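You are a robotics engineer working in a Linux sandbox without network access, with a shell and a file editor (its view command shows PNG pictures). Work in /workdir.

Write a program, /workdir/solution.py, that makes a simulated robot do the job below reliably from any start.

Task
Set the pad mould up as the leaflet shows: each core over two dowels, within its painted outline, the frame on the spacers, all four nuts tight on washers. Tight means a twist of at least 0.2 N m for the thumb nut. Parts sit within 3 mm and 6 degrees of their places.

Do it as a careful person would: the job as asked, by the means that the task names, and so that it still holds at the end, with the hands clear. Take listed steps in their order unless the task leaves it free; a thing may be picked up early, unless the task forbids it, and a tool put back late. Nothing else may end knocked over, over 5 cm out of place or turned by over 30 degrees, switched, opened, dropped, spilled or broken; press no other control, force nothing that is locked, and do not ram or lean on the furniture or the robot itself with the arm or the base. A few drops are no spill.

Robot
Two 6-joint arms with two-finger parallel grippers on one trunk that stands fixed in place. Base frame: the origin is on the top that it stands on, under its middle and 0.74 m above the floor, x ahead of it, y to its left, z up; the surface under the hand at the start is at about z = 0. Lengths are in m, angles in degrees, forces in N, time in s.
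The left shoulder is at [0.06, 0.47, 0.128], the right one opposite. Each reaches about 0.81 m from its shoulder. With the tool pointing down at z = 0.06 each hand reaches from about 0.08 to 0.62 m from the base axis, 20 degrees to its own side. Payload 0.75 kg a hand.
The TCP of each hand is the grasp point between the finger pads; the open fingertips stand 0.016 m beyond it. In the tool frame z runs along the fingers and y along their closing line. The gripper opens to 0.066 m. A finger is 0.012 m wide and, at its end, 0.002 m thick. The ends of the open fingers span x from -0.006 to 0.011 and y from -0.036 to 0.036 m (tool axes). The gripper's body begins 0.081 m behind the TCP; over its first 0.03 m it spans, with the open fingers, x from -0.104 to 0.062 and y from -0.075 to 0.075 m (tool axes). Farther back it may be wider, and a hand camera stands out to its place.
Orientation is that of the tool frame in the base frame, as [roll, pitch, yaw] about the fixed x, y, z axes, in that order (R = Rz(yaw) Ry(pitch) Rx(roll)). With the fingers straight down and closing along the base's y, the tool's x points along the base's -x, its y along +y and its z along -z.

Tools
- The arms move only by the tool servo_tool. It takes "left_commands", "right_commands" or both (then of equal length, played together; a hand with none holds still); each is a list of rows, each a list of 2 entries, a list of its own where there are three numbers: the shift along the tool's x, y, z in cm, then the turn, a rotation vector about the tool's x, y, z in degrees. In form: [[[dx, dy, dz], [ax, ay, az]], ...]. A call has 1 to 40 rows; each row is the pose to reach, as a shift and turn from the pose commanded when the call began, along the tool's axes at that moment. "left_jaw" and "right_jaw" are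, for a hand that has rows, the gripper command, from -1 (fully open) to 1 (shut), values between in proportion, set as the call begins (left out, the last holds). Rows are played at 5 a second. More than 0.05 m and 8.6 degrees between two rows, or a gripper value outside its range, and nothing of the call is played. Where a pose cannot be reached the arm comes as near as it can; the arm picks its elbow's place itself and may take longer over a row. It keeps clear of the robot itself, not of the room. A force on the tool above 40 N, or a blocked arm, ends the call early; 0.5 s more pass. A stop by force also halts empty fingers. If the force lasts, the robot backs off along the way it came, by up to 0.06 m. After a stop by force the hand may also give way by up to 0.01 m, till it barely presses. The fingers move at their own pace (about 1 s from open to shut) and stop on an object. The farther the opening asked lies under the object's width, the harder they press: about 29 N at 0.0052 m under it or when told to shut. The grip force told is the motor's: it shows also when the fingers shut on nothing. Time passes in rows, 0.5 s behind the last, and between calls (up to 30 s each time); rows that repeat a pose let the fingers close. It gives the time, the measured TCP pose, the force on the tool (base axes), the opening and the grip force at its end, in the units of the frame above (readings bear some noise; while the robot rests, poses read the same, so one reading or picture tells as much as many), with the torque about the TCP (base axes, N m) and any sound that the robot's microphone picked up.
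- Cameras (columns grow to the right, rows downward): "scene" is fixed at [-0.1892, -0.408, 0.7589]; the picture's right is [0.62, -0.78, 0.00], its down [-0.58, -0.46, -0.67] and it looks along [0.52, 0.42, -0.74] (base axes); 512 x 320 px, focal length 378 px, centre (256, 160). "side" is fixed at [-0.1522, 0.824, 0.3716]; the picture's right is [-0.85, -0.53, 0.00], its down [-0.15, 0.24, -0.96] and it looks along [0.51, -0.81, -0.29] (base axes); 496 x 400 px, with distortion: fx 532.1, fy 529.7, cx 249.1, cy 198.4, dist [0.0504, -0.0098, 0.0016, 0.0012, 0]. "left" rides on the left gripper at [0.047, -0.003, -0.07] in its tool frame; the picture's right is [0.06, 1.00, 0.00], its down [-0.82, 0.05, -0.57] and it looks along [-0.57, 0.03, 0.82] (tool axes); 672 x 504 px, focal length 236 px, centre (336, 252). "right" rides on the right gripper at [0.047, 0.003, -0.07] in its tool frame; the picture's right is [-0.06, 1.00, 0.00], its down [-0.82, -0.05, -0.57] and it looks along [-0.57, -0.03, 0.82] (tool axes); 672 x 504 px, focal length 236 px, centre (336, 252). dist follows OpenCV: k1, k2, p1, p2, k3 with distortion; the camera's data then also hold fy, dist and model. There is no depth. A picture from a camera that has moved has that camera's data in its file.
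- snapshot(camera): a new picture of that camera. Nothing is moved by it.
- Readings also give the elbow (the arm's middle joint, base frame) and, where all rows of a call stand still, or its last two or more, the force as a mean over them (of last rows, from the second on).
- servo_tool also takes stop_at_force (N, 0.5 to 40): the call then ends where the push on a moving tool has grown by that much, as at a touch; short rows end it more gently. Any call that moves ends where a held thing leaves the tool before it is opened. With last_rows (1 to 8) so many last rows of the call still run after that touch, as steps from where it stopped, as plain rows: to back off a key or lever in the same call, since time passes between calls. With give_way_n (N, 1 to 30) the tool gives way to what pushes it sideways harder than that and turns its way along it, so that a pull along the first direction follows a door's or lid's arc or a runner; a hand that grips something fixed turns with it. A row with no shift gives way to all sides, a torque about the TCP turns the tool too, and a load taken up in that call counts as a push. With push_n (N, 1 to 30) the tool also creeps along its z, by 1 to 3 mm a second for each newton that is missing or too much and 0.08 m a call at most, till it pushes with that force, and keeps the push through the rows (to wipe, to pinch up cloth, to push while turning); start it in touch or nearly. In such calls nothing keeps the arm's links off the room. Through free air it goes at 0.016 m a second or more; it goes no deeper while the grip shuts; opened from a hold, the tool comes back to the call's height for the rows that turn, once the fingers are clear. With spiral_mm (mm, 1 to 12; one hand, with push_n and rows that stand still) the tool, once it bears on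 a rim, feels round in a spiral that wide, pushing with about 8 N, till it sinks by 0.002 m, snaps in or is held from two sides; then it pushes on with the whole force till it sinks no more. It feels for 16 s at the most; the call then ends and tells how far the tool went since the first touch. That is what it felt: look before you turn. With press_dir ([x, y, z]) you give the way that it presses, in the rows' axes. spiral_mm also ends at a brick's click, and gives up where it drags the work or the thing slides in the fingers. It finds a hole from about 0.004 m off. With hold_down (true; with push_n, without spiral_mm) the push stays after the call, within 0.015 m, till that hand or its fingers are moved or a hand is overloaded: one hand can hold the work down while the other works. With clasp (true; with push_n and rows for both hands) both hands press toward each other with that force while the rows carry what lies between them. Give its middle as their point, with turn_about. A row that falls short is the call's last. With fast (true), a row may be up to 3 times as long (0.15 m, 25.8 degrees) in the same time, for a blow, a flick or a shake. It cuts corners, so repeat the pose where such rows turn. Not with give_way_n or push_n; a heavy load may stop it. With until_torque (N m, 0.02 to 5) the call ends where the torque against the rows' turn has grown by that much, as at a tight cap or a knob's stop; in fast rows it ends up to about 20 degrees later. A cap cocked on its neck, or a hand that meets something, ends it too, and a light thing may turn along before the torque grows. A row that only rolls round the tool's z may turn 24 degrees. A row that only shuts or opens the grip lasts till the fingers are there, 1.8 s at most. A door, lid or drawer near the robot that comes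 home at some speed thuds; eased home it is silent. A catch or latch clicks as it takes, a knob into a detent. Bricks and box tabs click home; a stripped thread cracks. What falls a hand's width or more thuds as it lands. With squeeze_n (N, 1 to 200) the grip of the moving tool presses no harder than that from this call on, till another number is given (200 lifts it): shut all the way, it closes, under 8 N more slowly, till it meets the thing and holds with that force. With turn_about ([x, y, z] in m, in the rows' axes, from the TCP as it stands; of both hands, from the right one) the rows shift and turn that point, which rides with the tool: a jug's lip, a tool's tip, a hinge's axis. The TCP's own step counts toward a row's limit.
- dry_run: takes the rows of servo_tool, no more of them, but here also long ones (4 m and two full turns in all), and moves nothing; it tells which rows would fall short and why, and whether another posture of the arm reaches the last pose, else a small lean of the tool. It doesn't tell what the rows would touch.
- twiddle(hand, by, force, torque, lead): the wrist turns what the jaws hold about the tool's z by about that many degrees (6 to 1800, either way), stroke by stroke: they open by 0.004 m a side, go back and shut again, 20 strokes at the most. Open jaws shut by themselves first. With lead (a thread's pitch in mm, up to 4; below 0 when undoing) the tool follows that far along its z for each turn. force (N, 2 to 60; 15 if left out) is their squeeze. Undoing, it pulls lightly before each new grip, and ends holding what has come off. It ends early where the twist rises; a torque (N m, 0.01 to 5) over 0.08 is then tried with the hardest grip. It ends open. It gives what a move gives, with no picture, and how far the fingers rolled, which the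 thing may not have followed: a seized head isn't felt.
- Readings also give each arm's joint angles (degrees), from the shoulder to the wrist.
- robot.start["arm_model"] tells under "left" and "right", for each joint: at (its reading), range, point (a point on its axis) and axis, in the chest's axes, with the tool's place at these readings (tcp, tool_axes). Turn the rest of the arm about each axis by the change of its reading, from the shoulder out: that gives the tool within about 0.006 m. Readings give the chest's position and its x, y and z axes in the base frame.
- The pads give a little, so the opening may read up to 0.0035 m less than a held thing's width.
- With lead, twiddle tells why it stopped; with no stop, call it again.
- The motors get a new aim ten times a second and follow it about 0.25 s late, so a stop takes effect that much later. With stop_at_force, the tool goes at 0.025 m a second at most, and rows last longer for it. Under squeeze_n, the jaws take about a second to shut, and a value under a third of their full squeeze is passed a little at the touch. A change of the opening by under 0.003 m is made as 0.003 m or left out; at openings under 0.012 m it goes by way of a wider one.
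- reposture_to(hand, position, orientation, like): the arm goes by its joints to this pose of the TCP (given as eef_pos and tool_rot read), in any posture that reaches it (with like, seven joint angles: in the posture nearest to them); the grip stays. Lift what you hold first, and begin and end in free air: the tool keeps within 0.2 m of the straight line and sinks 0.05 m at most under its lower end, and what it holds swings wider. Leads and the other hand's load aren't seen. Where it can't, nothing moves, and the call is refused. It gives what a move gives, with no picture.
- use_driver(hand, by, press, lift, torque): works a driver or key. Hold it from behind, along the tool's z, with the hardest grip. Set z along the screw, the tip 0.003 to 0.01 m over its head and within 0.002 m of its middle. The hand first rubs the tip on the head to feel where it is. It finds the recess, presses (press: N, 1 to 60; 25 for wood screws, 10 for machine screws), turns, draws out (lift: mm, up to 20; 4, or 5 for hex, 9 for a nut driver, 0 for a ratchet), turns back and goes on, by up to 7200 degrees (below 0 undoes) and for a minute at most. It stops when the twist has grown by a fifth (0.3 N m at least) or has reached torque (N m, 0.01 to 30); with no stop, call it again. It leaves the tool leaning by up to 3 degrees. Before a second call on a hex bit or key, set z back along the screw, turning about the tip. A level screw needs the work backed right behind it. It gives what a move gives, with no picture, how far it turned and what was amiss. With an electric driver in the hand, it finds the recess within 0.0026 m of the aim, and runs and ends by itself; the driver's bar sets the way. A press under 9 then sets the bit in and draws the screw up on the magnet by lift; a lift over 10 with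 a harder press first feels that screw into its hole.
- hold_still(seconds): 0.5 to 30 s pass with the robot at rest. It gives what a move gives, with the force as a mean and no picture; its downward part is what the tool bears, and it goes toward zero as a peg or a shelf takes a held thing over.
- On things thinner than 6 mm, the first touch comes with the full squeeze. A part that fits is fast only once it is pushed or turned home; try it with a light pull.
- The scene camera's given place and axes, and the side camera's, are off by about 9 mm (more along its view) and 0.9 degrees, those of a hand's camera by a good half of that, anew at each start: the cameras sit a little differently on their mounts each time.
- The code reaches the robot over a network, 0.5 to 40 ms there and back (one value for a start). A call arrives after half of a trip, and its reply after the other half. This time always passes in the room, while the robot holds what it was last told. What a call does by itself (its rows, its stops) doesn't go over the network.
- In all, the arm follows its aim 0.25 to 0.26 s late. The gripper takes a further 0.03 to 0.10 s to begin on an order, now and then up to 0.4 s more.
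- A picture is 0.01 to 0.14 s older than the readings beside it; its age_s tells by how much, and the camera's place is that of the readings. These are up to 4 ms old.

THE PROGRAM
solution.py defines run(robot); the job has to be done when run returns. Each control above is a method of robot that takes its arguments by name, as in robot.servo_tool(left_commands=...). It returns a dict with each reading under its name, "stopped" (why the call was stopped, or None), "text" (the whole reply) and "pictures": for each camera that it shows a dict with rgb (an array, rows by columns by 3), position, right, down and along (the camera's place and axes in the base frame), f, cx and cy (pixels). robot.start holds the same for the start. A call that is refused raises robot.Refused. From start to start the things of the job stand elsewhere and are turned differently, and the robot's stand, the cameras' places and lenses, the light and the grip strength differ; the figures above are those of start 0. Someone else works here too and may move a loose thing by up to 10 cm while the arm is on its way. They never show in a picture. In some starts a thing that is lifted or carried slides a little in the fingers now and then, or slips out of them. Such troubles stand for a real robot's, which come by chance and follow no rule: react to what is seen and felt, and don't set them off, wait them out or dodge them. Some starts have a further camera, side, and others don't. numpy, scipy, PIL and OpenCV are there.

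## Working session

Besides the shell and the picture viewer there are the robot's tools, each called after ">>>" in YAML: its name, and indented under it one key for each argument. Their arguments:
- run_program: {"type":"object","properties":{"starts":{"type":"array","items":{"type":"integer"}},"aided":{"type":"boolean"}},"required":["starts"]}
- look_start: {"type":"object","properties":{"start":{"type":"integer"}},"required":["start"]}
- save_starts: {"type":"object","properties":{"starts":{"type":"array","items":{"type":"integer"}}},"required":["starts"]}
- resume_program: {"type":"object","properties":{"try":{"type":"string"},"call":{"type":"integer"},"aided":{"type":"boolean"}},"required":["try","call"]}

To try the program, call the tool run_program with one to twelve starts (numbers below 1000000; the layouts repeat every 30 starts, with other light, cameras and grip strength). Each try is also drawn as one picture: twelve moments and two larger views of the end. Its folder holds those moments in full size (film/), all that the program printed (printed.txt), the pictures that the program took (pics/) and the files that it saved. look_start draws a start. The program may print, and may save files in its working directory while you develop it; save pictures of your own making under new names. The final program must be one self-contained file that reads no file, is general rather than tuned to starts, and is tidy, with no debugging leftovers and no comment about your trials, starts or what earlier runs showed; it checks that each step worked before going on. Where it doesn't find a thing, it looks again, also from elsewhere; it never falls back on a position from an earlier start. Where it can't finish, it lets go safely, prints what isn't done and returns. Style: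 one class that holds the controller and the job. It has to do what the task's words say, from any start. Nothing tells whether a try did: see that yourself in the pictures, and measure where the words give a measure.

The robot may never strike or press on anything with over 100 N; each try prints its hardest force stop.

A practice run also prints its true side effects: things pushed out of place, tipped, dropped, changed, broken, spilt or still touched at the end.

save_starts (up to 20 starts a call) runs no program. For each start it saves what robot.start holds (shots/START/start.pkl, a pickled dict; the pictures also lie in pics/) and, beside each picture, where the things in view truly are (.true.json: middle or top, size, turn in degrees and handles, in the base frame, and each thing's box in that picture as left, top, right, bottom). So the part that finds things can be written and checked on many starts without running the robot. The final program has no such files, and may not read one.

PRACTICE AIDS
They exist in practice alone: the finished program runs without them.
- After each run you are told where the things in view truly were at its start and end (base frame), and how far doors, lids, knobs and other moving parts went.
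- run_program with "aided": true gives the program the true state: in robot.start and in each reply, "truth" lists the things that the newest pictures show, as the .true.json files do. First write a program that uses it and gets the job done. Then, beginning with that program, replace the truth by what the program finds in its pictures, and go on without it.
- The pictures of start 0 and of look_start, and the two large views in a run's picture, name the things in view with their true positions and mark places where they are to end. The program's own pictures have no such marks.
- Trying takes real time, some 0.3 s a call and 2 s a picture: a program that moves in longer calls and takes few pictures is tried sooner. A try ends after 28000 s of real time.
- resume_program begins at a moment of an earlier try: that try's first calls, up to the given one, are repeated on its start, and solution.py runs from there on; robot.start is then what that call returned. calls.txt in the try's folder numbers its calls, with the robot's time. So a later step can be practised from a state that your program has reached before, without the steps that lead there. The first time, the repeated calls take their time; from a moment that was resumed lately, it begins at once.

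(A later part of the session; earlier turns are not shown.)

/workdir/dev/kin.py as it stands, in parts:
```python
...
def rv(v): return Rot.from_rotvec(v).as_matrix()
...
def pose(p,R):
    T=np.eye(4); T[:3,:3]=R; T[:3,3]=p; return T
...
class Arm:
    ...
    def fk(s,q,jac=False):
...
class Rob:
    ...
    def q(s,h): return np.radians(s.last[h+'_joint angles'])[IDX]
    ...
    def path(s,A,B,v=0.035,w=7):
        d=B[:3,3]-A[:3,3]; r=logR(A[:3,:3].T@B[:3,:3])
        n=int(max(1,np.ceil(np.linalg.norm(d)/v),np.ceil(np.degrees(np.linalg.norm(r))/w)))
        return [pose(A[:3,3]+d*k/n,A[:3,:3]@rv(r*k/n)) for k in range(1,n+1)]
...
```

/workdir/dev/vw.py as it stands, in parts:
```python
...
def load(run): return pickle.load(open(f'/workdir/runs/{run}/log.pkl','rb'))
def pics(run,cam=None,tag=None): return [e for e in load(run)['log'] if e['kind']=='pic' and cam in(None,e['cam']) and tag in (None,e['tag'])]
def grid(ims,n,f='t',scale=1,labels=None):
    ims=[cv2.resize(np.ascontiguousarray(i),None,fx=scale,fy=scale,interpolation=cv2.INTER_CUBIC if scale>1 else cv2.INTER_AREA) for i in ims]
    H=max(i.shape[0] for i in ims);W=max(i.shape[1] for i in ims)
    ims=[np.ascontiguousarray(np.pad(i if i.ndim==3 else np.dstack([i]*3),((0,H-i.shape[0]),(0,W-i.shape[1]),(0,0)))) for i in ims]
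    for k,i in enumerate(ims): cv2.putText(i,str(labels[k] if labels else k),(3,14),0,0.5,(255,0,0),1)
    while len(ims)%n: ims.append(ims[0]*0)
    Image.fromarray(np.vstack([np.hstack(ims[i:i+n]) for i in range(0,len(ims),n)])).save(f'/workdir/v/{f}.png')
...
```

```bash
cd /workdir; cat dev/vis.py dev/vw.py dev/tr.py dev/b2.py dev/b4.py
```

```text
import numpy as np, cv2
from kin import *
F,CX,CY=236.2,335.5,251.5
def cam_pose(p):
    u,_,v=np.linalg.svd(np.array([p['right'],p['down'],p['along']]).T)
    return pose(p['position'],u@v)
def xf(T,P): return np.asarray(P)@T[:3,:3].T+T[:3,3]
def proj(Pc): return Pc[...,:2]/np.maximum(Pc[...,2:],1e-4)*F+[CX,CY]
def rays(uv):
    uv=np.asarray(uv,float); return np.concatenate([(uv-[CX,CY])/F,np.ones(uv.shape[:-1]+(1,))],-1)
def onplane(C,uv,z=0):
    d=rays(uv)@C[:3,:3].T; return C[:3,3]+d*((z-C[2,3])/d[...,2:])
def sample(img,uv):
    return cv2.remap(img,uv[...,0].astype(np.float32),uv[...,1].astype(np.float32),cv2.INTER_LINEAR,borderMode=cv2.BORDER_REPLICATE)
def rectify(img,C,x0,x1,y0,y1,res,z=0):
    X,Y=np.meshgrid(np.arange(x0,x1,res),np.arange(y1,y0,-res))
    uv=proj(xf(inv(C),np.dstack([X,Y,X*0+z])))
    return cv2.remap(img,uv[...,0].astype(np.float32),uv[...,1].astype(np.float32),cv2.INTER_CUBIC)
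def gray(rgb): return rgb.astype(np.float32).mean(2)
def measure(g,uv,n,kind,reach,minc=4,half=None):
    """offset along n; kind +1: brighter along n, -1 darker, 0 either, 2 ridge"""
    s=np.arange(-reach-2.5,reach+2.51,0.5); t=n[:,::-1]*[1,-1]
    def slope(at):
        pr=sum(sample(g,at[:,None]+s[None,:,None]*n[:,None]+k*t[:,None]) for k in(-1,0,1))/3
        sm=cv2.GaussianBlur(pr,(7,1),1.2)
        return sm[:,6:-2]-sm[:,2:-6]
    k=kind[:,None]
    d=slope(uv); sc=np.where(k==0,np.abs(d),d*k)
    if (kind==2).any():
        h=np.maximum(half,1.0)[:,None]*n
        a,b=slope(uv-h),-slope(uv+h)
        sc=np.where(k==2,0.5*(a+b)-0.1*np.abs(a-b),sc)
    s=s[4:-4]
    i=np.clip(np.argmax(sc*np.exp(-0.5*(s/(reach*0.9))**2),1),1,len(s)-2); r=np.arange(len(i))
    for _ in range(2):
        i=np.clip(i+(sc[r,i+1]>sc[r,i]).astype(int)-(sc[r,i-1]>sc[r,i]),1,len(s)-2)
    a,b,c=sc[r,i-1],sc[r,i],sc[r,i+1]
    off=s[i]+0.25*(a-c)/np.minimum(a-2*b+c,-1e-6)
    ok=(b>minc)&(b>=a)&(b>=c)
    return np.where(ok,off,0),ok,b
def skew(P):
    Z=np.zeros(len(P)); return np.stack([np.stack([Z,-P[:,2],P[:,1]],1),np.stack([P[:,2],Z,-P[:,0]],1),np.stack([-P[:,1],P[:,0],Z],1)],1)
def normals(M,P,Tn):
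    Pc=xf(M,P); uv=proj(Pc); t=proj(xf(M,P+Tn*1e-4))-uv; t/=np.linalg.norm(t,axis=1)[:,None]+1e-12
    return Pc,uv,t[:,::-1]*[-1,1]
def jac(M,P,n):
    Pc=xf(M,P); z=Pc[:,2]
    a=np.stack([n[:,0]*F/z,n[:,1]*F/z,-(n*Pc[:,:2]).sum(1)*F/z**2],1)@M[:3,:3]
    return np.hstack([a,np.cross(P,a)])
def track(g,M,P,Tn,kind,mask=None,reaches=(8,5,3,2,2),minc=4):
    for reach in reaches:
        Pc,uv,n=normals(M,P,Tn)
        vis=(Pc[:,2]>0.02)&(uv[:,0]>4)&(uv[:,0]<667)&(uv[:,1]>4)&(uv[:,1]<499)
        if mask is not None: vis&=sample(mask,uv[None])[0]==0
        i=np.where(vis)[0]
        half=np.abs(((proj(xf(M,P[i]+np.cross(Tn[i],[0,0,0.0008])))-uv[i])*n[i]).sum(1))
        off,ok,b=measure(g,uv[i],n[i],kind[i],reach,minc,half); i=i[ok]; tgt=uv[i]+n[i]*off[ok,None]
        for it in range(5):
            r=((tgt-proj(xf(M,P[i])))*n[i]).sum(1); J=jac(M,P[i],n[i])
            sc=max(0.7,reach*0.5*0.6**it)
            w=1/(1+(r/sc)**2)**2
            H=J.T@(J*w[:,None]); d=np.linalg.solve(H+np.diag([1e3]*3+[10]*3),J.T@(w*r))
            M=M@pose(d[:3],rv(d[3:]))
    return M,dict(i=i,r=r,w=w,n=n[i],tgt=tgt,vis=vis.sum(),H=H,good=(np.abs(r)<0.6).sum())
def finger_mask(rgb):
    g=cv2.GaussianBlur(gray(rgb),(0,0),1); m=(g<0.3*np.percentile(g,85)).astype(np.uint8)
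    m=cv2.morphologyEx(m,cv2.MORPH_OPEN,np.ones((7,7)))
    n,l=cv2.connectedComponents(m); k=np.isin(l,[a for a in np.unique(l[-3]) if a])
    k[:180]=0
    return cv2.dilate(k.astype(np.uint8),np.ones((11,11))).astype(np.float32)
def curve(P):
    return P,(lambda t:t/np.linalg.norm(t,axis=1)[:,None])(np.roll(P,-1,0)-np.roll(P,1,0))
def seg(a,b,step=0.003):
    a=np.array(a,float);b=np.array(b,float);n=int(np.linalg.norm(b-a)/step); s=(np.arange(n)+.5)/n
    return a+s[:,None]*(b-a),np.tile((b-a)/np.linalg.norm(b-a),(n,1))
def circle(c,r,n=16):
    a=np.arange(n)*2*np.pi/n; return curve(np.array(c)+r*np.stack([np.cos(a),np.sin(a),0*a],1))
def draw(rgb,uv,s=2,col=(255,0,0),im=None):
    if im is None: im=cv2.resize(rgb,None,fx=s,fy=s,interpolation=cv2.INTER_CUBIC)
    for u in uv:
        if np.abs(u).max()<2000: cv2.circle(im,tuple(int(round(x)) for x in (u+0.5)*s-0.5),1 if s>2 else 0,col,-1)
    return im
import pickle, numpy as np, cv2
from PIL import Image
def load(run): return pickle.load(open(f'/workdir/runs/{run}/log.pkl','rb'))
def pics(run,cam=None,tag=None): return [e for e in load(run)['log'] if e['kind']=='pic' and cam in(None,e['cam']) and tag in (None,e['tag'])]
def grid(ims,n,f='t',scale=1,labels=None):
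    ims=[cv2.resize(np.ascontiguousarray(i),None,fx=scale,fy=scale,interpolation=cv2.INTER_CUBIC if scale>1 else cv2.INTER_AREA) for i in ims]
    H=max(i.shape[0] for i in ims);W=max(i.shape[1] for i in ims)
    ims=[np.ascontiguousarray(np.pad(i if i.ndim==3 else np.dstack([i]*3),((0,H-i.shape[0]),(0,W-i.shape[1]),(0,0)))) for i in ims]
    for k,i in enumerate(ims): cv2.putText(i,str(labels[k] if labels else k),(3,14),0,0.5,(255,0,0),1)
    while len(ims)%n: ims.append(ims[0]*0)
    Image.fromarray(np.vstack([np.hstack(ims[i:i+n]) for i in range(0,len(ims),n)])).save(f'/workdir/v/{f}.png')
def plot(series,W=430,H=330,title=''):
    im=np.full((H,W,3),255,np.uint8); X=np.concatenate([s[0] for s in series]);Y=np.concatenate([s[1] for s in series])
    x0,x1,y0,y1=X.min(),X.max()+1e-9,Y.min(),Y.max()+1e-9
    f=lambda x,y:(int(45+(x-x0)/(x1-x0)*(W-55)),int(H-25-(y-y0)/(y1-y0)*(H-50)))
    for y in np.linspace(y0,y1,5): cv2.line(im,f(x0,y),f(x1,y),(225,225,225)); cv2.putText(im,'%.2f'%y,(0,f(x0,y)[1]+4),0,.38,(0,0,0))
    for x in np.linspace(x0,x1,5): cv2.line(im,f(x,y0),f(x,y1),(225,225,225)); cv2.putText(im,'%.2f'%x,(f(x,y0)[0]-22,H-8),0,.38,(0,0,0))
    for s,c in zip(series,[(200,0,0),(0,140,0),(0,0,220),(180,120,0),(150,0,150),(0,150,150)]*9):
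        P=[f(a,b) for a,b in zip(s[0],s[1])]
        for p in P: cv2.circle(im,p,2,c,-1)
        if len(s)<3:
            for a,b in zip(P,P[1:]): cv2.line(im,a,b,c)
    cv2.putText(im,title,(60,14),0,.45,(0,0,0)); return im
import pickle, numpy as np, json
def truth(s):
    d=pickle.load(open(f'/workdir/shots/{s}/start.pkl','rb')); th={}
    for c in d['pictures']:
        for t in json.load(open(f'/workdir/shots/{s}/pics/000_{c}.true.json'))['things']: th[(t['name'],tuple(t['centre']))]=t
    return d,list(th.values())
from vis import *; from vw import *
from scipy.interpolate import CubicSpline
px=np.array([(445,142),(505,160),(540,215),(550,300),(540,410),(518,540),(490,630),(450,664),(400,640),(330,555),(285,460),(271,360),(290,265),(350,180),(445,142)])
pts=np.c_[px[:,0]*0.0002-0.13,0.08-px[:,1]*0.0002][::-1]
s=np.r_[0,np.cumsum(np.linalg.norm(np.diff(pts,axis=0),axis=1))]
O=CubicSpline(s,pts,bc_type='periodic')(np.linspace(0,s[-1],96,endpoint=False)); O=np.c_[O,np.zeros(len(O))]
holes=np.array([(-.047,.0235,0),(-.045,-.0185,0),(.047,.0235,0),(.045,-.0185,0)]); hr=0.0054
def model(O,holes,hr):
    parts=[curve(O)+(2,),curve(O*[-1,1,1])+(2,)]+[circle(h,hr)+(1,) for h in holes]
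    c=[(-.12,-.07,0),(.12,-.07,0),(.12,.07,0),(-.12,.07,0)]
    parts+=[seg(c[i],c[(i+1)%4],0.005)+(0,) for i in range(4)]
    return np.vstack([p[0] for p in parts]),np.vstack([p[1] for p in parts]),np.concatenate([np.full(len(p[0]),p[2]) for p in parts])
if __name__=='__main__':
  E=[]
  for run in ('004_start0','004_start4'):
    L=load(run); b=[t for t in L['start']['truth'] if t['name']=='mould base'][0]
    B=pose([b['centre'][0],b['centre'][1],0.02],Rz(b['yaw']))
    for e in pics(run,None,'base'):
        g=gray(e['pic']['rgb']); m=finger_mask(e['pic']['rgb']); C=cam_pose(e['pic']); best=None
        P,Tn,k=model(O,holes,hr)
        rid=g-cv2.medianBlur(g.astype(np.uint8),11); dt=cv2.distanceTransform((rid<20).astype(np.uint8),cv2.DIST_L2,3)
        cands=[]
        for a in np.arange(-8,8.1,1):
          for c in np.arange(-8,8.1,1):
            M=inv(C@pose([0,0,0],rv(np.radians([a,c,0]))))@B; uv=proj(xf(M,P[:192]))
            v=(uv[:,0]>0)&(uv[:,0]<671)&(uv[:,1]>0)&(uv[:,1]<503)&(sample(m,uv[None])[0]==0)
            cands.append((np.maximum(0,5-sample(dt,uv[None])[0][v]).sum(),M))
        cands.sort(key=lambda x:-x[0])
        for _,M in cands[:6]:
            try: M,inf=track(g,M,P,Tn,k,m,reaches=(12,8,5,3,2,2))
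            except Exception as x: continue
            if best is None or inf['good']>best[1]['good']: best=(M,inf)
        if best is None: continue
        M,inf=best
        if inf['good']>100 and inf['good']>0.6*inf['vis']: E.append(dict(e=e,g=g,m=m,M=M,B=B,run=run))
        
  for it in range(12):
    P,Tn,k=model(O,holes,hr); num=np.zeros(len(P));den=np.zeros(len(P))+1e-9; N=np.cross(Tn,[0,0,1])
    for x in E:
        x['M'],inf=track(x['g'],x['M'],P,Tn,k,x['m'],reaches=(2,2)); i=inf['i']
        a=(jac(x['M'],P[i],inf['n'])[:,:3]*N[i]).sum(1); num[i]+=inf['w']*a*inf['r']; den[i]+=inf['w']*a*a; x['inf']=inf
    d=num/den
    O=O+N[:96]*((num[:96]-num[96:192])/(den[:96]+den[96:192]))[:,None]
    Fq=np.fft.rfft(O,axis=0); Fq[12:]=0; O=np.fft.irfft(Fq,axis=0)
    rr=[]
    for j in range(4):
        sl=slice(192+16*j,208+16*j); A=np.c_[N[sl,:2],np.ones(16)]; x=np.linalg.lstsq(A,d[sl],rcond=None)[0]; holes[j,:2]+=x[:2]; rr.append(x[2])
    hr+=np.mean(rr)
    print('\n',np.round(holes[:,:2]*1000,2).tolist(),hr,'edges',np.round([np.median(d[256+a:256+b])*1000 for a,b in((0,48),(48,76),(76,124),(124,152))],2),np.median([np.median(np.abs(x['inf']['r'])) for x in E]))
  pickle.dump((O,holes,hr,[{k:v for k,v in x.items() if k not in 'gm'} for x in E]),open('base.pkl','wb'))
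from vis import *; from vw import *; from b2 import model
import sys
O,holes,hr,_=pickle.load(open('base_2.2_0.0006.pkl','rb'))
holes=np.array([(-.047,.024,0),(-.045,-.018,0),(.047,.024,0),(.045,-.018,0)]); O[:,1]+=0.00008; O[:,0]+=0
P,Tn,k=model(O,holes,0.0055)
def lin(rgb): return 150*(gray(rgb)/150)**2.2
def fit(rgb,C,B):
    g=gray(rgb); m=finger_mask(rgb); best=None; gl=lin(rgb)
    rid=g-cv2.medianBlur(g.astype(np.uint8),11); dt=cv2.distanceTransform((rid<20).astype(np.uint8),cv2.DIST_L2,3)
    cands=[]
    for a in np.arange(-8,8.1,1):
      for c in np.arange(-8,8.1,1):
        M=inv(C@pose([0,0,0],rv(np.radians([a,c,0]))))@B; uv=proj(xf(M,P[:192]))
        v=(uv[:,0]>0)&(uv[:,0]<671)&(uv[:,1]>0)&(uv[:,1]<503)&(sample(m,uv[None])[0]==0)
        cands.append((np.maximum(0,5-sample(dt,uv[None])[0][v]).sum(),M))
    cands.sort(key=lambda x:-x[0])
    for _,M in cands[:4]:
        try: M,inf=track(gl,M,P,Tn,k,m,reaches=(12,8,5,3,2,2))
        except Exception as x: continue
        if best is None or inf['good']>best[1]['good']: best=(M,inf)
    if best and best[1]['good']>120 and best[1]['good']>0.7*best[1]['vis']: return best
if __name__=='__main__':
  E=[]
  for run in sys.argv[1:]:
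    L=load(run); b=[t for t in L['start']['truth'] if t['name']=='mould base'][0]
    B=pose([b['centre'][0],b['centre'][1],0.021],Rz(b['yaw'])); n=0
    for e in pics(run,None,'base'):
        r=fit(e['pic']['rgb'],cam_pose(e['pic']),B)
        if r: E.append(dict(M=r[0],H=r[1]['H'],B=B,run=run,h=e['cam'],C=cam_pose(e['pic']),r=e['r'],cmd=e['cmd'],i=n))
        n+=1
    print(run,len(E),n)
  pickle.dump(E,open('kin.pkl','wb'))
```

```bash
cd /workdir; cat dev/f3.py dev/k5.py; cat solution.py; ls runs/006_start15 runs/007_start0; python3 - <<'E'
import sys; sys.path.insert(0,'dev')
from vw import *
for r in ('006_start15','007_start0'):
    print(r,[(i,e['cam'],e['tag']) for i,e in enumerate(pics(r))])
E
```

```text
from vis import *; from vw import *
from scipy.optimize import least_squares
from scipy.sparse import lil_matrix
np.set_printoptions(precision=2,suppress=True,linewidth=170)
def se(x): return pose(x[:3],rv(x[3:6]))
def lin(rgb): return 150*(gray(rgb)/150)**2.2
cams=[]
for s in range(30):
    st=pickle.load(open(f'../shots/{s}/start.pkl','rb'))
    for h in('left','right'):
        X0=inv(read_pose(st,h))@cam_pose(st['pictures'][h])
        views=[(st['pictures'][h]['rgb'],0.066)]
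        if s in(7,12,15): views=[(e['pic']['rgb'],w) for e,w in zip(pics(f'005_start{s}',h,'jaw'),[e['r'][h+'_width'] for e in pics(f'005_start{s}',h,'jaw')][:7])]; print([e['r'][h+'_width'] for e in pics(f'005_start{s}',h,'jaw')])
        cams.append(dict(s=s,h=h,X0=X0,views=[(im,lin(im),w) for im,w in views],x=np.zeros(6)))

NOM={'left':pose([.0473,-.0028,-.0700],rv(np.radians([-28.05,-26.45,83.65]))),'right':pose([.0473,.0028,-.0705],rv(np.radians([-26.85,-28.54,90.21])))}
for c in cams: c['X0']=NOM[c['h']]
# ends of lines A (outer), B (tip), C (far inner edge); y measured outward from the pad
L=np.array([[[.008,.001,.016],[.016,.014,-.018]],[[.000,0,.017],[.008,0,.017]],[[-.013,0,-.05],[0,0,.016]]])
NP=(24,5,40); SP=((.08,.9),(.25,.75),(.03,.95))
def pts(L,w):
    P=[];T=[]
    for sgn in(-1,1):
        for l,n,sp in zip(L,NP,SP):
            a,b=(l+[0,w/2,0])*[1,sgn,1]; P.append(a+np.linspace(*sp,n)[:,None]*(b-a)); T.append(np.tile((b-a)/np.linalg.norm(b-a)*-sgn,(n,1)))
    return np.vstack(P),np.vstack(T)
def observe(c,reach):
    c['obs']=[]
    for im,g,w in c['views']:
        P,T=pts(L,w); M=inv(c['X0']@se(c['x'])); Pc,uv,n=normals(M,P,T)
        g2=np.minimum(g,40)
        off,ok,b=measure(g2 if reach>2 else g,uv,n,np.ones(len(P)),reach,3)
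        ok&=(uv[:,0]>4)&(uv[:,0]<667)&(uv[:,1]<499)
        c['obs'].append((ok,uv+n*off[:,None],n,w))
def resid(c,x,L):
    M=inv(c['X0']@se(x)); return np.concatenate([((t-proj(xf(M,pts(L,w)[0])))*n).sum(1)[ok] for ok,t,n,w in c['obs']])
SG=np.array([.005]*3+[.009]*3)
def coarse(c):
    im,g,w=c['views'][0]; g=cv2.GaussianBlur(np.minimum(g,25),(0,0),2); P,T=pts(L,w)
    Pc,uv,n=normals(inv(c['X0']),P,T); G=np.stack(np.meshgrid(*[np.arange(-.014,.0141,.001)]*3),-1).reshape(-1,3)
    U=proj(Pc[None]-G[:,None]); sc=(sample(g,U+3*n)-sample(g,U-3*n)).sum(1)
    c['x']=np.r_[G[np.argmax(sc)],0,0,0]
for c in cams: coarse(c)
for it,reach in enumerate((10,8,6,4,3,2,2,2)):
  for c in cams: observe(c,reach)
  for sub in range(3):
    nL=L.size; H=np.zeros((nL+6*len(cams),)*2); gr=np.zeros(len(H)); rs=[]
    for k,c in enumerate(cams):
        r=resid(c,c['x'],L); rs.append(r); w=1/(1+(r/max(.4,reach*.3))**2)**2/0.4**2
        J=np.array([(resid(c,c['x'],L+1e-6*e.reshape(L.shape))-r)/1e-6 for e in np.eye(nL)]+[(resid(c,c['x']+1e-6*e,L)-r)/1e-6 for e in np.eye(6)]).T
        ix=np.r_[np.arange(nL),nL+6*k+np.arange(6)]
        H[np.ix_(ix,ix)]+=J.T@(J*w[:,None]); gr[ix]+=J.T@(w*r)
        H[ix[nL:],ix[nL:]]+=1/SG**2; gr[ix[nL:]]+=c['x']/SG**2
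    dg=np.full(L.shape,1/.003**2); dg[0,:,2]=dg[2,:,2]=dg[1,:,0]=1e14; dg[1,:,1]=1e14
    H[np.arange(nL),np.arange(nL)]+=dg.ravel()
    d=-np.linalg.solve(H,gr); L=L+d[:nL].reshape(L.shape)
    for k,c in enumerate(cams): c['x']=c['x']+d[nL+6*k:nL+6*k+6]
  print(it,np.median(np.abs(np.concatenate(rs))),(L*1000).round(1).tolist())
Xs=np.array([c['x'] for c in cams]); k=np.r_[[1000]*3,[57.3]*3]
print('mean',Xs.mean(0)*k,'std',Xs.std(0)*k,'max',np.abs(Xs).max(0)*k)
for i in(0,1,8,9): print(cams[i]['s'],cams[i]['h'],Xs[i]*k)
print(np.array([np.median(np.abs(r)) for r in rs]))
pickle.dump((L,[(c['s'],c['h'],c['X0']@se(c['x'])) for c in cams]),open('fing.pkl','wb'))

for c in cams:
    if len(c['views'])>1:
        out=[]
        for ok,t,n,w in c['obs']:
            f=lambda dw:((t-proj(xf(inv(c['X0']@se(c['x'])),pts(L,w+dw[0]*1e-3)[0]+[0,dw[1]*1e-3,0])))*n).sum(1)[ok]
            s=least_squares(f,[0.,0.],loss='cauchy',f_scale=.3); out.append([*s.x,np.median(np.abs(s.fun))])
        print(c['s'],c['h'],*np.array(out).T)
from k4 import *
def fit2(arm,X,names,ref='Tr',vs=.5):
    A=[];y=[];Ws=[];Cv=[]
    for x in X:
        Fs=feats(arm,x); A.append(np.hstack([Fs[n][0]*np.array(Fs[n][1]) for n in names])); sg=np.concatenate([Fs[n][1] for n in names])
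        d=dif(x['Tt'],x[ref]); y.append(np.r_[d[:3]/1000,np.radians(d[3:])])
        R=x['B'][:3,:3]; r=x['Tt'][:3,3]-x['B'][:3,3]; G=np.block([[R,-skew(r[None])[0]@R],[0*R,R]])
        C=G@np.linalg.inv(x['H'])@G.T*vs**2; Cv.append(np.sqrt(np.diag(C)))
        Ws.append(np.linalg.inv(np.linalg.cholesky(C+np.diag([.2e-3]*3+[.0008]*3)**2)))
    A=np.array(A);y=np.array(y);Ws=np.array(Ws); Af=(Ws@A).reshape(-1,A.shape[2]); yf=(Ws@y[...,None]).ravel()
    p=np.linalg.solve(Af.T@Af+np.eye(len(sg)),Af.T@yf)
    return p*sg,np.sqrt(((yf-Af@p)**2).mean()),y-A@p,np.array(Cv)
if __name__=='__main__':
  for ref in('Tr','Tc'):
   for names in (['off'],['off','grav'],['off','toolrot'],['off','tooltr'],['off','wtr'],['off','stand'],['off','lash'],['off','soft'],['off','scale'],['off','sin'],['off','grav','toolrot','tooltr'],['off','grav','toolrot','tooltr','wtr','stand'],['off','grav','toolrot','tooltr','wtr','stand','lash'],['off','grav','toolrot','tooltr','wtr','stand','sin']):
    print(ref,'%-45s'%'+'.join(names),np.array([fit2(arm,[x for x in X if x['i']>=22],names+['base'],ref)[1] for (run,h),(arm,X,X0,XX) in D.items() if run>'005']))
  K=np.r_[[1000]*3,[57.3]*3]
  for (run,h),(arm,X,X0,XX) in D.items():
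    p,c,r,Cv=fit2(arm,[x for x in X if x['i']>=22 or run<'005'],['off','grav','toolrot','tooltr','base'],'Tr')
    print(run,h,'off',np.degrees(p[:6]),'g',p[6:10]*57.3,'tr',np.degrees(p[10:13]),'tt',p[13:16]*1000,'b',p[16:19]*1000,round(p[19]*57.3,2),'\n      res',r.std(0)*K,'vis',np.median(Cv,0)*K)
import sys; sys.path.insert(0,'/workdir/dev')
from kin import *
def run(robot):
    R=Rob(robot)
    def sh(T,x=0,y=0,z=0): return pose(T[:3,3]+[x,y,z],T[:3,:3])
    R.go('right',pose([0.3,-0.2,0.25],Rz(90)@DOWN))
    R.go('right',pose([0.3,-0.13,0.2],Rz(90)@Ry(-50)@DOWN),hold=3)
    for y,j in ((0,-1),(-90,-1),(-90,1),(0,1),(-135,0)):
        R.go('left',pose([0.3,0.1,0.2],Rz(y)@DOWN),jaw=j,hold=5); R.snap('right','hand')
    R.go('left',pose([0.3,0.3,0.25],Rz(-90)@DOWN),jaw=-1)
    R.go('right',pose([0.3,-0.2,0.25],Rz(90)@DOWN))
    h='right'
    for p,y,t in (([0.25,-0.15,0.2],90,0),([0.26,-0.1,0.06],90,0),([0.16,-0.18,0.05],90,0),([0.19,-0.26,0.05],90,-20),([0.23,-0.3,0.05],0,-30),([0.29,-0.2,0.06],0,-30),([0.42,-0.2,0.06],0,-20)):
        R.go(h,pose(p,Rz(y)@Ry(t)@DOWN),hold=2); R.snap(h,'parts')
    h='left'
    R.go(h,pose([0.3,0.3,0.12],Rz(-90)@DOWN))
    T=R.cmd[h]
    for i in range(10): R.rows(h,[sh(T,z=-0.002*i)])
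    T=R.cmd[h]
    for st in (0.00002,0.0002,0.001):
        for i in range(12): R.rows(h,[sh(R.cmd[h],z=-st)]); R.log[-1]['tag']='st%g'%st
    R.save()
runs/006_start15:
calls.txt
film
film.png
log.pkl
pics
printed.txt
solution.py

runs/007_start0:
calls.txt
film
film.png
log.pkl
pics
printed.txt
solution.py
006_start15 [(0, 'left', 'left pad core'), (1, 'left', 'left pad core'), (2, 'left', 'left pad core'), (3, 'left', 'left pad core'), (4, 'left', 'right pad core'), (5, 'left', 'right pad core'), (6, 'left', 'right pad core'), (7, 'left', 'right pad core'), (8, 'left', 'clamp frame'), (9, 'left', 'clamp frame'), (10, 'left', 'clamp frame'), (11, 'left', 'clamp frame'), (12, 'left', 'clamp frame'), (13, 'left', 'clamp frame'), (14, 'left', 'leaf'), (15, 'right', 'parts'), (16, 'right', 'parts'), (17, 'right', 'parts'), (18, 'right', 'parts'), (19, 'right', 'parts'), (20, 'right', 'parts'), (21, 'right', 'parts')]
007_start0 [(0, 'right', 'hand'), (1, 'right', 'hand'), (2, 'right', 'hand'), (3, 'right', 'hand'), (4, 'right', 'hand'), (5, 'right', 'parts'), (6, 'right', 'parts'), (7, 'right', 'parts'), (8, 'right', 'parts'), (9, 'right', 'parts'), (10, 'right', 'parts'), (11, 'right', 'parts')]
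```

View /workdir/start0/pics/000_scene.png

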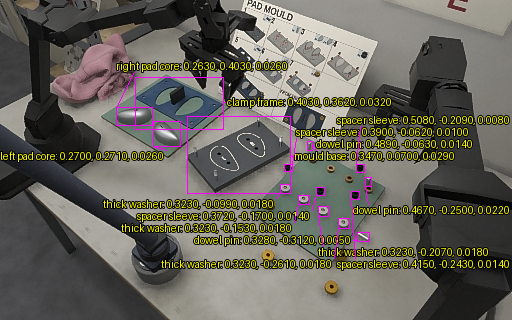

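```bash
cd /workdir/dev; python3 - <<'E'
from vw import *
P=pics('006_start15')
grid([P[i]['pic']['rgb'] for i in (0,2,8,10,12,14)],3,scale=0.9)
grid([P[i]['pic']['rgb'] for i in (15,16,17,18,19,20)],3,f='u',scale=0.9)
E
```

```text
(no output)
```

View /workdir/v/t.png

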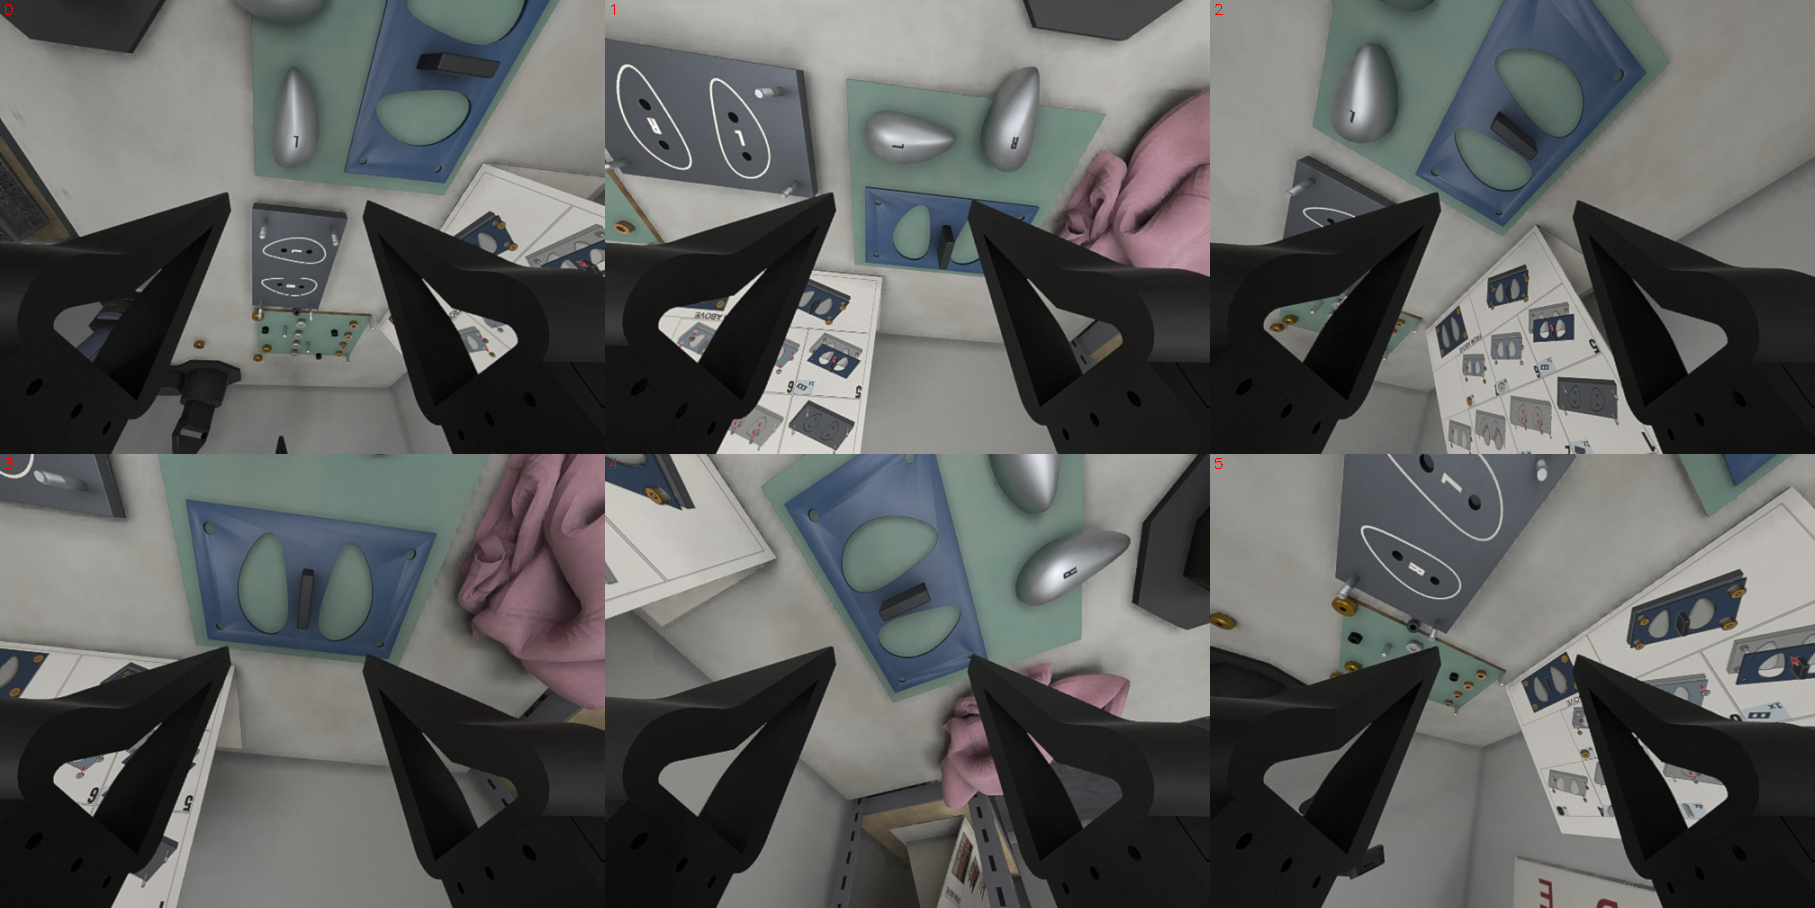

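View /workdir/v/u.png

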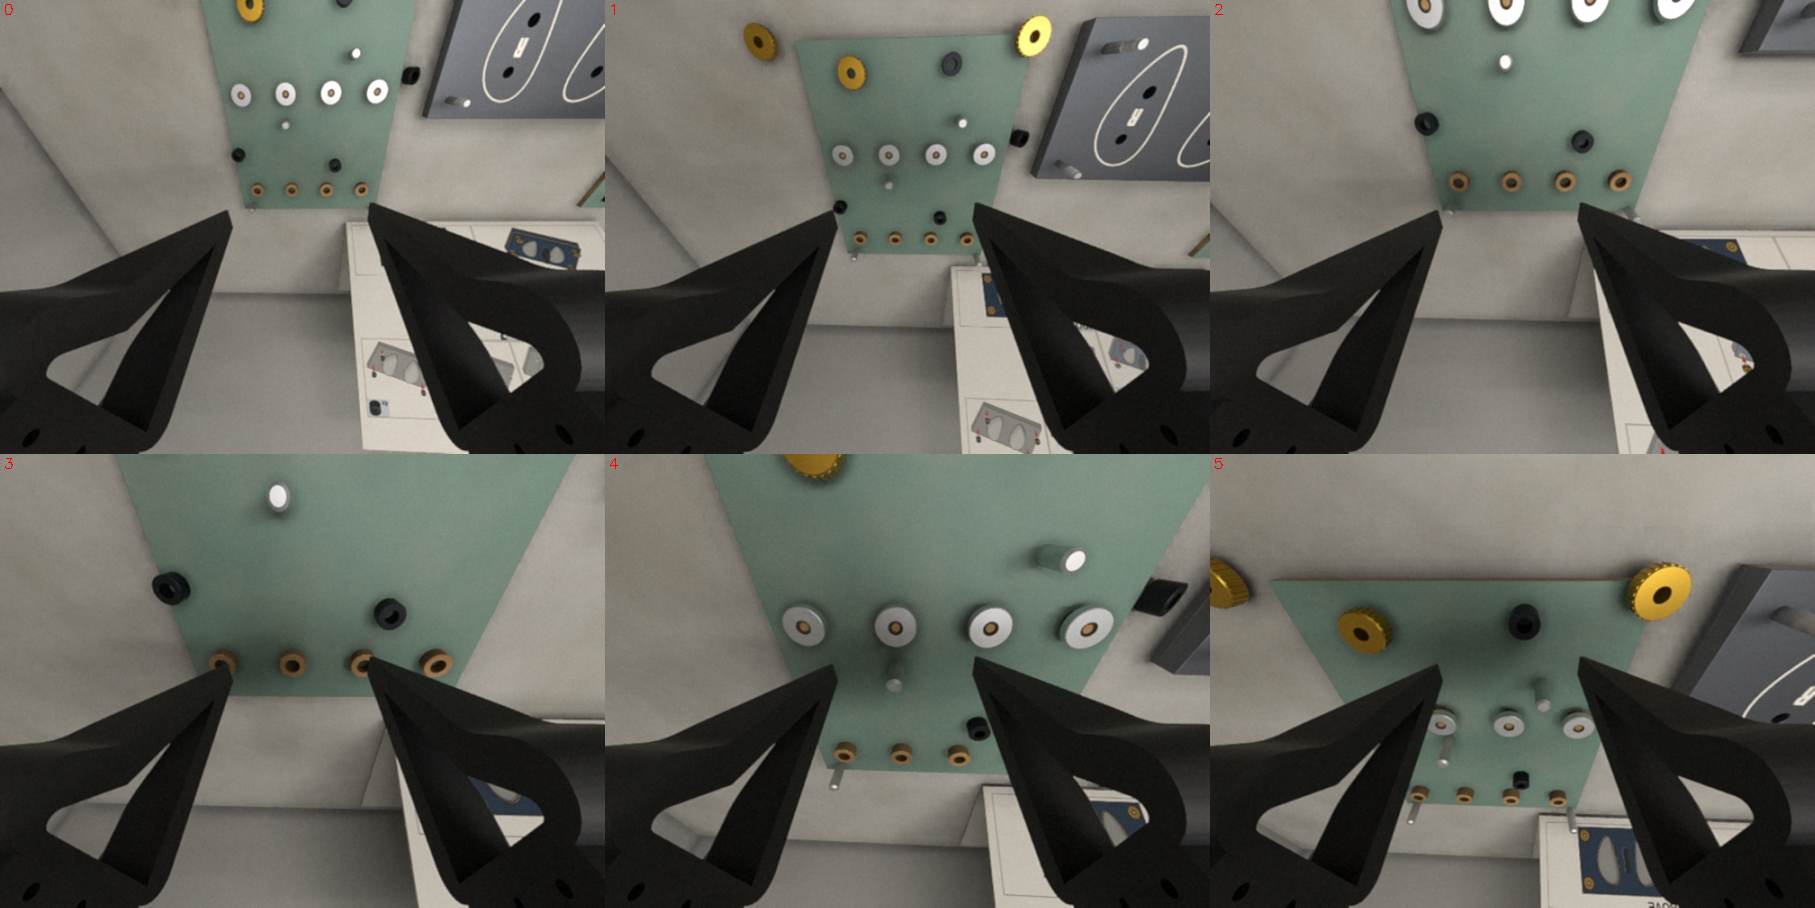

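```bash
cd /workdir/dev; cat k4.py k2.py; python3 - <<'E'
from kin import *
np.set_printoptions(precision=4,suppress=True,linewidth=170)
for s in (0,5):
  st=pickle.load(open(f'../shots/{s}/start.pkl','rb'))
  print(st.keys(), st['chest position'], st['chest axes'])
  for h in('left','right'):
    a=Arm(st,h); q=np.zeros(6)
    T=np.eye(4)
    for i in range(6):
        print(h,i,T[:3,:3]@a.pt[i]+T[:3,3],T[:3,:3]@a.ax[i],np.degrees(a.rng[i]))
        R=rv(a.ax[i]*(q[i]-a.at[i])); T=T@pose(a.pt[i]-R@a.pt[i],R)
    print(a.fk(q))
E
```

```text
from k3 import *
def feats(arm,x):
    q=x['q']; T,J=arm.fk(q,True); wrist=T[:3,3]-T[:3,2]*0.2
    Jw=J[:3]+np.cross(J[3:].T,wrist-T[:3,3]).T
    g=np.array([0,0,-1.]); tw=Jw.T@g; tt=J[:3].T@g
    # world-frame pose error (translation at TCP, rotation) per unit parameter
    Fs={}
    Fs['off']=(J,np.radians([3]*6))
    Fs['grav']=(np.c_[J[:,1]*tw[1],J[:,2]*tw[2],J[:,3]*tt[3],J[:,4]*tt[4]],[.05,.05,.1,.1])
    R=T[:3,:3]; Z=np.zeros((3,3))
    Fs['toolrot']=(np.r_[Z,R],np.radians([3]*3)); Fs['tooltr']=(np.r_[R,Z],[.002]*3)
    Fs['wtr']=(np.r_[np.eye(3),Z],[.005]*3); Fs['wrot']=(np.r_[Z,np.eye(3)],np.radians([2]*3))
    sh=arm.pt[1]; Fs['stand']=(np.r_[np.cross(np.eye(3),T[:3,3]-sh).T,np.eye(3)],np.radians([1]*3))
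    Fs['lash']=(J*np.tanh((x['qc']-q)/0.002),np.radians([.5]*6))
    Fs['soft']=(J*(x['qc']-q),[.5]*6)
    Fs['scale']=(J*(q-arm.at),[.02]*6)
    Fs['sin']=(np.c_[J*np.sin(q),J*np.cos(q)],[.02]*12)
    b=x['B'][:3,3]; Fs['base']=(np.r_[np.c_[np.eye(3),np.cross([0,0,1],T[:3,3]-b)],np.c_[Z,[0,0,1]]],[.0003,.0003,.002,.005])
    return Fs
def fit(arm,X,names,w=(.3e-3,np.radians(.08))):
    A=[];y=[]
    for x in X:
        Fs=feats(arm,x); A.append(np.hstack([Fs[n][0]*np.array(Fs[n][1]) for n in names])); sg=np.concatenate([Fs[n][1] for n in names])
        d=dif(x['Tt'],x['Tr']); y.append(np.r_[d[:3]/1000,np.radians(d[3:])])
    W=np.repeat(1/np.array(w),3); A=np.array(A)*W[:,None]; y=np.array(y)*W
    Af=A.reshape(-1,A.shape[2]); p=np.linalg.solve(Af.T@Af+np.eye(len(sg)),Af.T@y.ravel())
    r=(y-A@p)/W; return p*sg,np.r_[np.sqrt((r[:,:3]**2).mean())*1000,np.degrees(np.sqrt((r[:,3:]**2).mean()))],r
if __name__=='__main__':
  for names in (['off'],['off','grav'],['off','toolrot'],['off','tooltr'],['off','wtr'],['off','stand'],['off','lash'],['off','soft'],['off','scale'],['off','sin'],['off','grav','toolrot','tooltr'],['off','grav','wtr','stand'],['off','grav','toolrot','tooltr','wtr','stand'],['off','grav','toolrot','tooltr','wtr','stand','lash'],['off','grav','toolrot','tooltr','wtr','stand','sin']):
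    print('%-50s'%'+'.join(names),*[fit(arm,[x for x in X if x['i']>=22],names+['base'])[1] for (run,h),(arm,X,X0,XX) in D.items() if run>'005'])
from vis import *; from vw import *
from scipy.optimize import least_squares
O,holes,hr,E=pickle.load(open('base_2.2_0.0006.pkl','rb'))
np.set_printoptions(precision=2,suppress=True,linewidth=170)
def se(x): return pose(x[:3],rv(x[3:6]))
for run in ('004_start0','004_start4'):
  st=load(run)['start']
  for h in ('left','right'):
    X=[x for x in E if x['run']==run and x['e']['cam']==h]
    arm=Arm(st,h); X0=inv(read_pose(st,h))@cam_pose(st['pictures'][h])
    for x in X:
        x['C']=cam_pose(x['e']['pic']); x['T']=x['C']@inv(X0); x['q']=arm.ik(x['T'],np.radians(x['e']['r'][h+'_joint angles'])[IDX])
        x['qc']=arm.ik(x['e']['cmd'][h],x['q'])
    sg=np.r_[[0.005]*3,[0.01]*3, .0005,.0005,.003,1e-5,1e-5,.006,[0.04]*6]
    def res(p,full=True):
        p=p*sg; out=[]
        for x in X:
            C=arm.fk(x['q']+p[12:18])@X0@se(p[:6]); Ct=x['B']@se(p[6:12])@inv(x['M'])
            T=C@inv(X0); Tt=Ct@inv(X0)
            out.append(np.r_[(Tt[:3,3]-T[:3,3])*1000,np.degrees(logR(Tt[:3,:3]@T[:3,:3].T))])
        if not full: return np.array(out)
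        return np.r_[(np.array(out)/[.3,.3,.3,.1,.1,.1]).ravel(),p/sg]
    s=least_squares(res,np.zeros(18)); p=s.x*sg; r=res(s.x,False)
    print(run,h,'mount',p[:3]*1000,np.degrees(p[3:6]),'base',p[6:9]*1000,np.degrees(p[11]),'dq',np.degrees(p[12:]),'rms',r.std(0))
    if h=='left' and run[-1]=='0':
        for x,rr in zip(X,r): print('   ',np.degrees(x['q']).round(0),rr,np.degrees(x['q']-x['qc']))
dict_keys(['stopped', 'text', 'time_s', 'left_eef_pos', 'left_tool_rot', 'left_wrist_force', 'left_ft_torque', 'left_width', 'left_finger_force', 'left_joint angles', 'left_elbow', 'right_eef_pos', 'right_tool_rot', 'right_wrist_force', 'right_ft_torque', 'right_width', 'right_finger_force', 'right_joint angles', 'right_elbow', 'chest position', 'chest axes', 'pictures', 'arm_model']) [-0.0001, 0.0, 0.128] [[1.0, 0.0, 0.0], [0.0, 1.0, 0.0], [0.0, 0.0, 1.0]]
left 0 [0.0599 0.47   0.08  ] [ 0.  0. -1.] [-175.  175.]
left 1 [0.0599 0.47   0.128 ] [-0.  1.  0.] [-104.   70.]
left 2 [0.1195 0.47   0.428 ] [-0.  1.  0.] [  2. 178.]
left 3 [0.1195 0.47   0.628 ] [-0.0001 -0.0001 -1.    ] [-175.  175.]
left 4 [0.1195 0.47   0.728 ] [ 0.0001  1.     -0.    ] [-105.  126.]
left 5 [0.1195 0.47   0.8327] [-0.0001 -0.0001 -1.    ] [-175.  175.]
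[[ 1.      0.0009 -0.0007  0.1193]
 [-0.0009  1.      0.      0.47  ]
 [ 0.0007 -0.      1.      0.9277]
 [ 0.      0.      0.      1.    ]]
right 0 [ 0.0599 -0.47    0.08  ] [0. 0. 1.] [-175.  175.]
right 1 [ 0.0599 -0.47    0.128 ] [-0.  1.  0.] [-104.   70.]
right 2 [ 0.1194 -0.47    0.4281] [-0.  1.  0.] [  2. 178.]
right 3 [ 0.1194 -0.47    0.6281] [-0.     -0.0001  1.    ] [-175.  175.]
right 4 [ 0.1194 -0.47    0.7281] [-0.0001  1.      0.    ] [-105.  126.]
right 5 [ 0.1195 -0.47    0.8329] [0. 0. 1.] [-175.  175.]
[[ 1.     -0.0009 -0.0007  0.1194]
 [ 0.0009  1.     -0.     -0.47  ]
 [ 0.0007  0.      1.      0.9278]
 [ 0.      0.      0.      1.    ]]
dict_keys(['stopped', 'text', 'time_s', 'left_eef_pos', 'left_tool_rot', 'left_wrist_force', 'left_ft_torque', 'left_width', 'left_finger_force', 'left_joint angles', 'left_elbow', 'right_eef_pos', 'right_tool_rot', 'right_wrist_force', 'right_ft_torque', 'right_width', 'right_finger_force', 'right_joint angles', 'right_elbow', 'chest position', 'chest axes', 'pictures', 'arm_model']) [0.0, 0.0002, 0.1279] [[1.0, 0.0, 0.0], [0.0, 1.0, 0.0], [0.0, 0.0, 1.0]]
left 0 [0.06   0.4702 0.0799] [ 0.  0. -1.] [-175.  175.]
left 1 [0.06   0.4702 0.1279] [0.0001 1.     0.    ] [-104.   70.]
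left 2 [0.1196 0.4701 0.4279] [ 0.0001  1.     -0.    ] [  2. 178.]
left 3 [0.1195 0.4702 0.6279] [ 0.0001  0.     -1.    ] [-175.  175.]
left 4 [0.1195 0.4702 0.728 ] [ 0.0001  1.     -0.    ] [-105.  126.]
left 5 [0.1196 0.4702 0.8327] [-0. -0. -1.] [-175.  175.]
[[ 1.      0.0008 -0.0008  0.1195]
 [-0.0008  1.      0.      0.4702]
 [ 0.0008 -0.      1.      0.9277]
 [ 0.      0.      0.      1.    ]]
right 0 [ 0.06   -0.4698  0.0799] [0. 0. 1.] [-175.  175.]
right 1 [ 0.06   -0.4698  0.1279] [0. 1. 0.] [-104.   70.]
right 2 [ 0.1195 -0.4698  0.428 ] [ 0.  1. -0.] [  2. 178.]
right 3 [ 0.1195 -0.4698  0.628 ] [-0.0001  0.0001  1.    ] [-175.  175.]
right 4 [ 0.1195 -0.4698  0.728 ] [-0.  1. -0.] [-105.  126.]
right 5 [ 0.1194 -0.4698  0.8327] [0.0001 0.     1.    ] [-175.  175.]
[[ 1.     -0.0009 -0.0007  0.1194]
 [ 0.0009  1.      0.0001 -0.4698]
 [ 0.0007 -0.0001  1.      0.9277]
 [ 0.      0.      0.      1.    ]]
```

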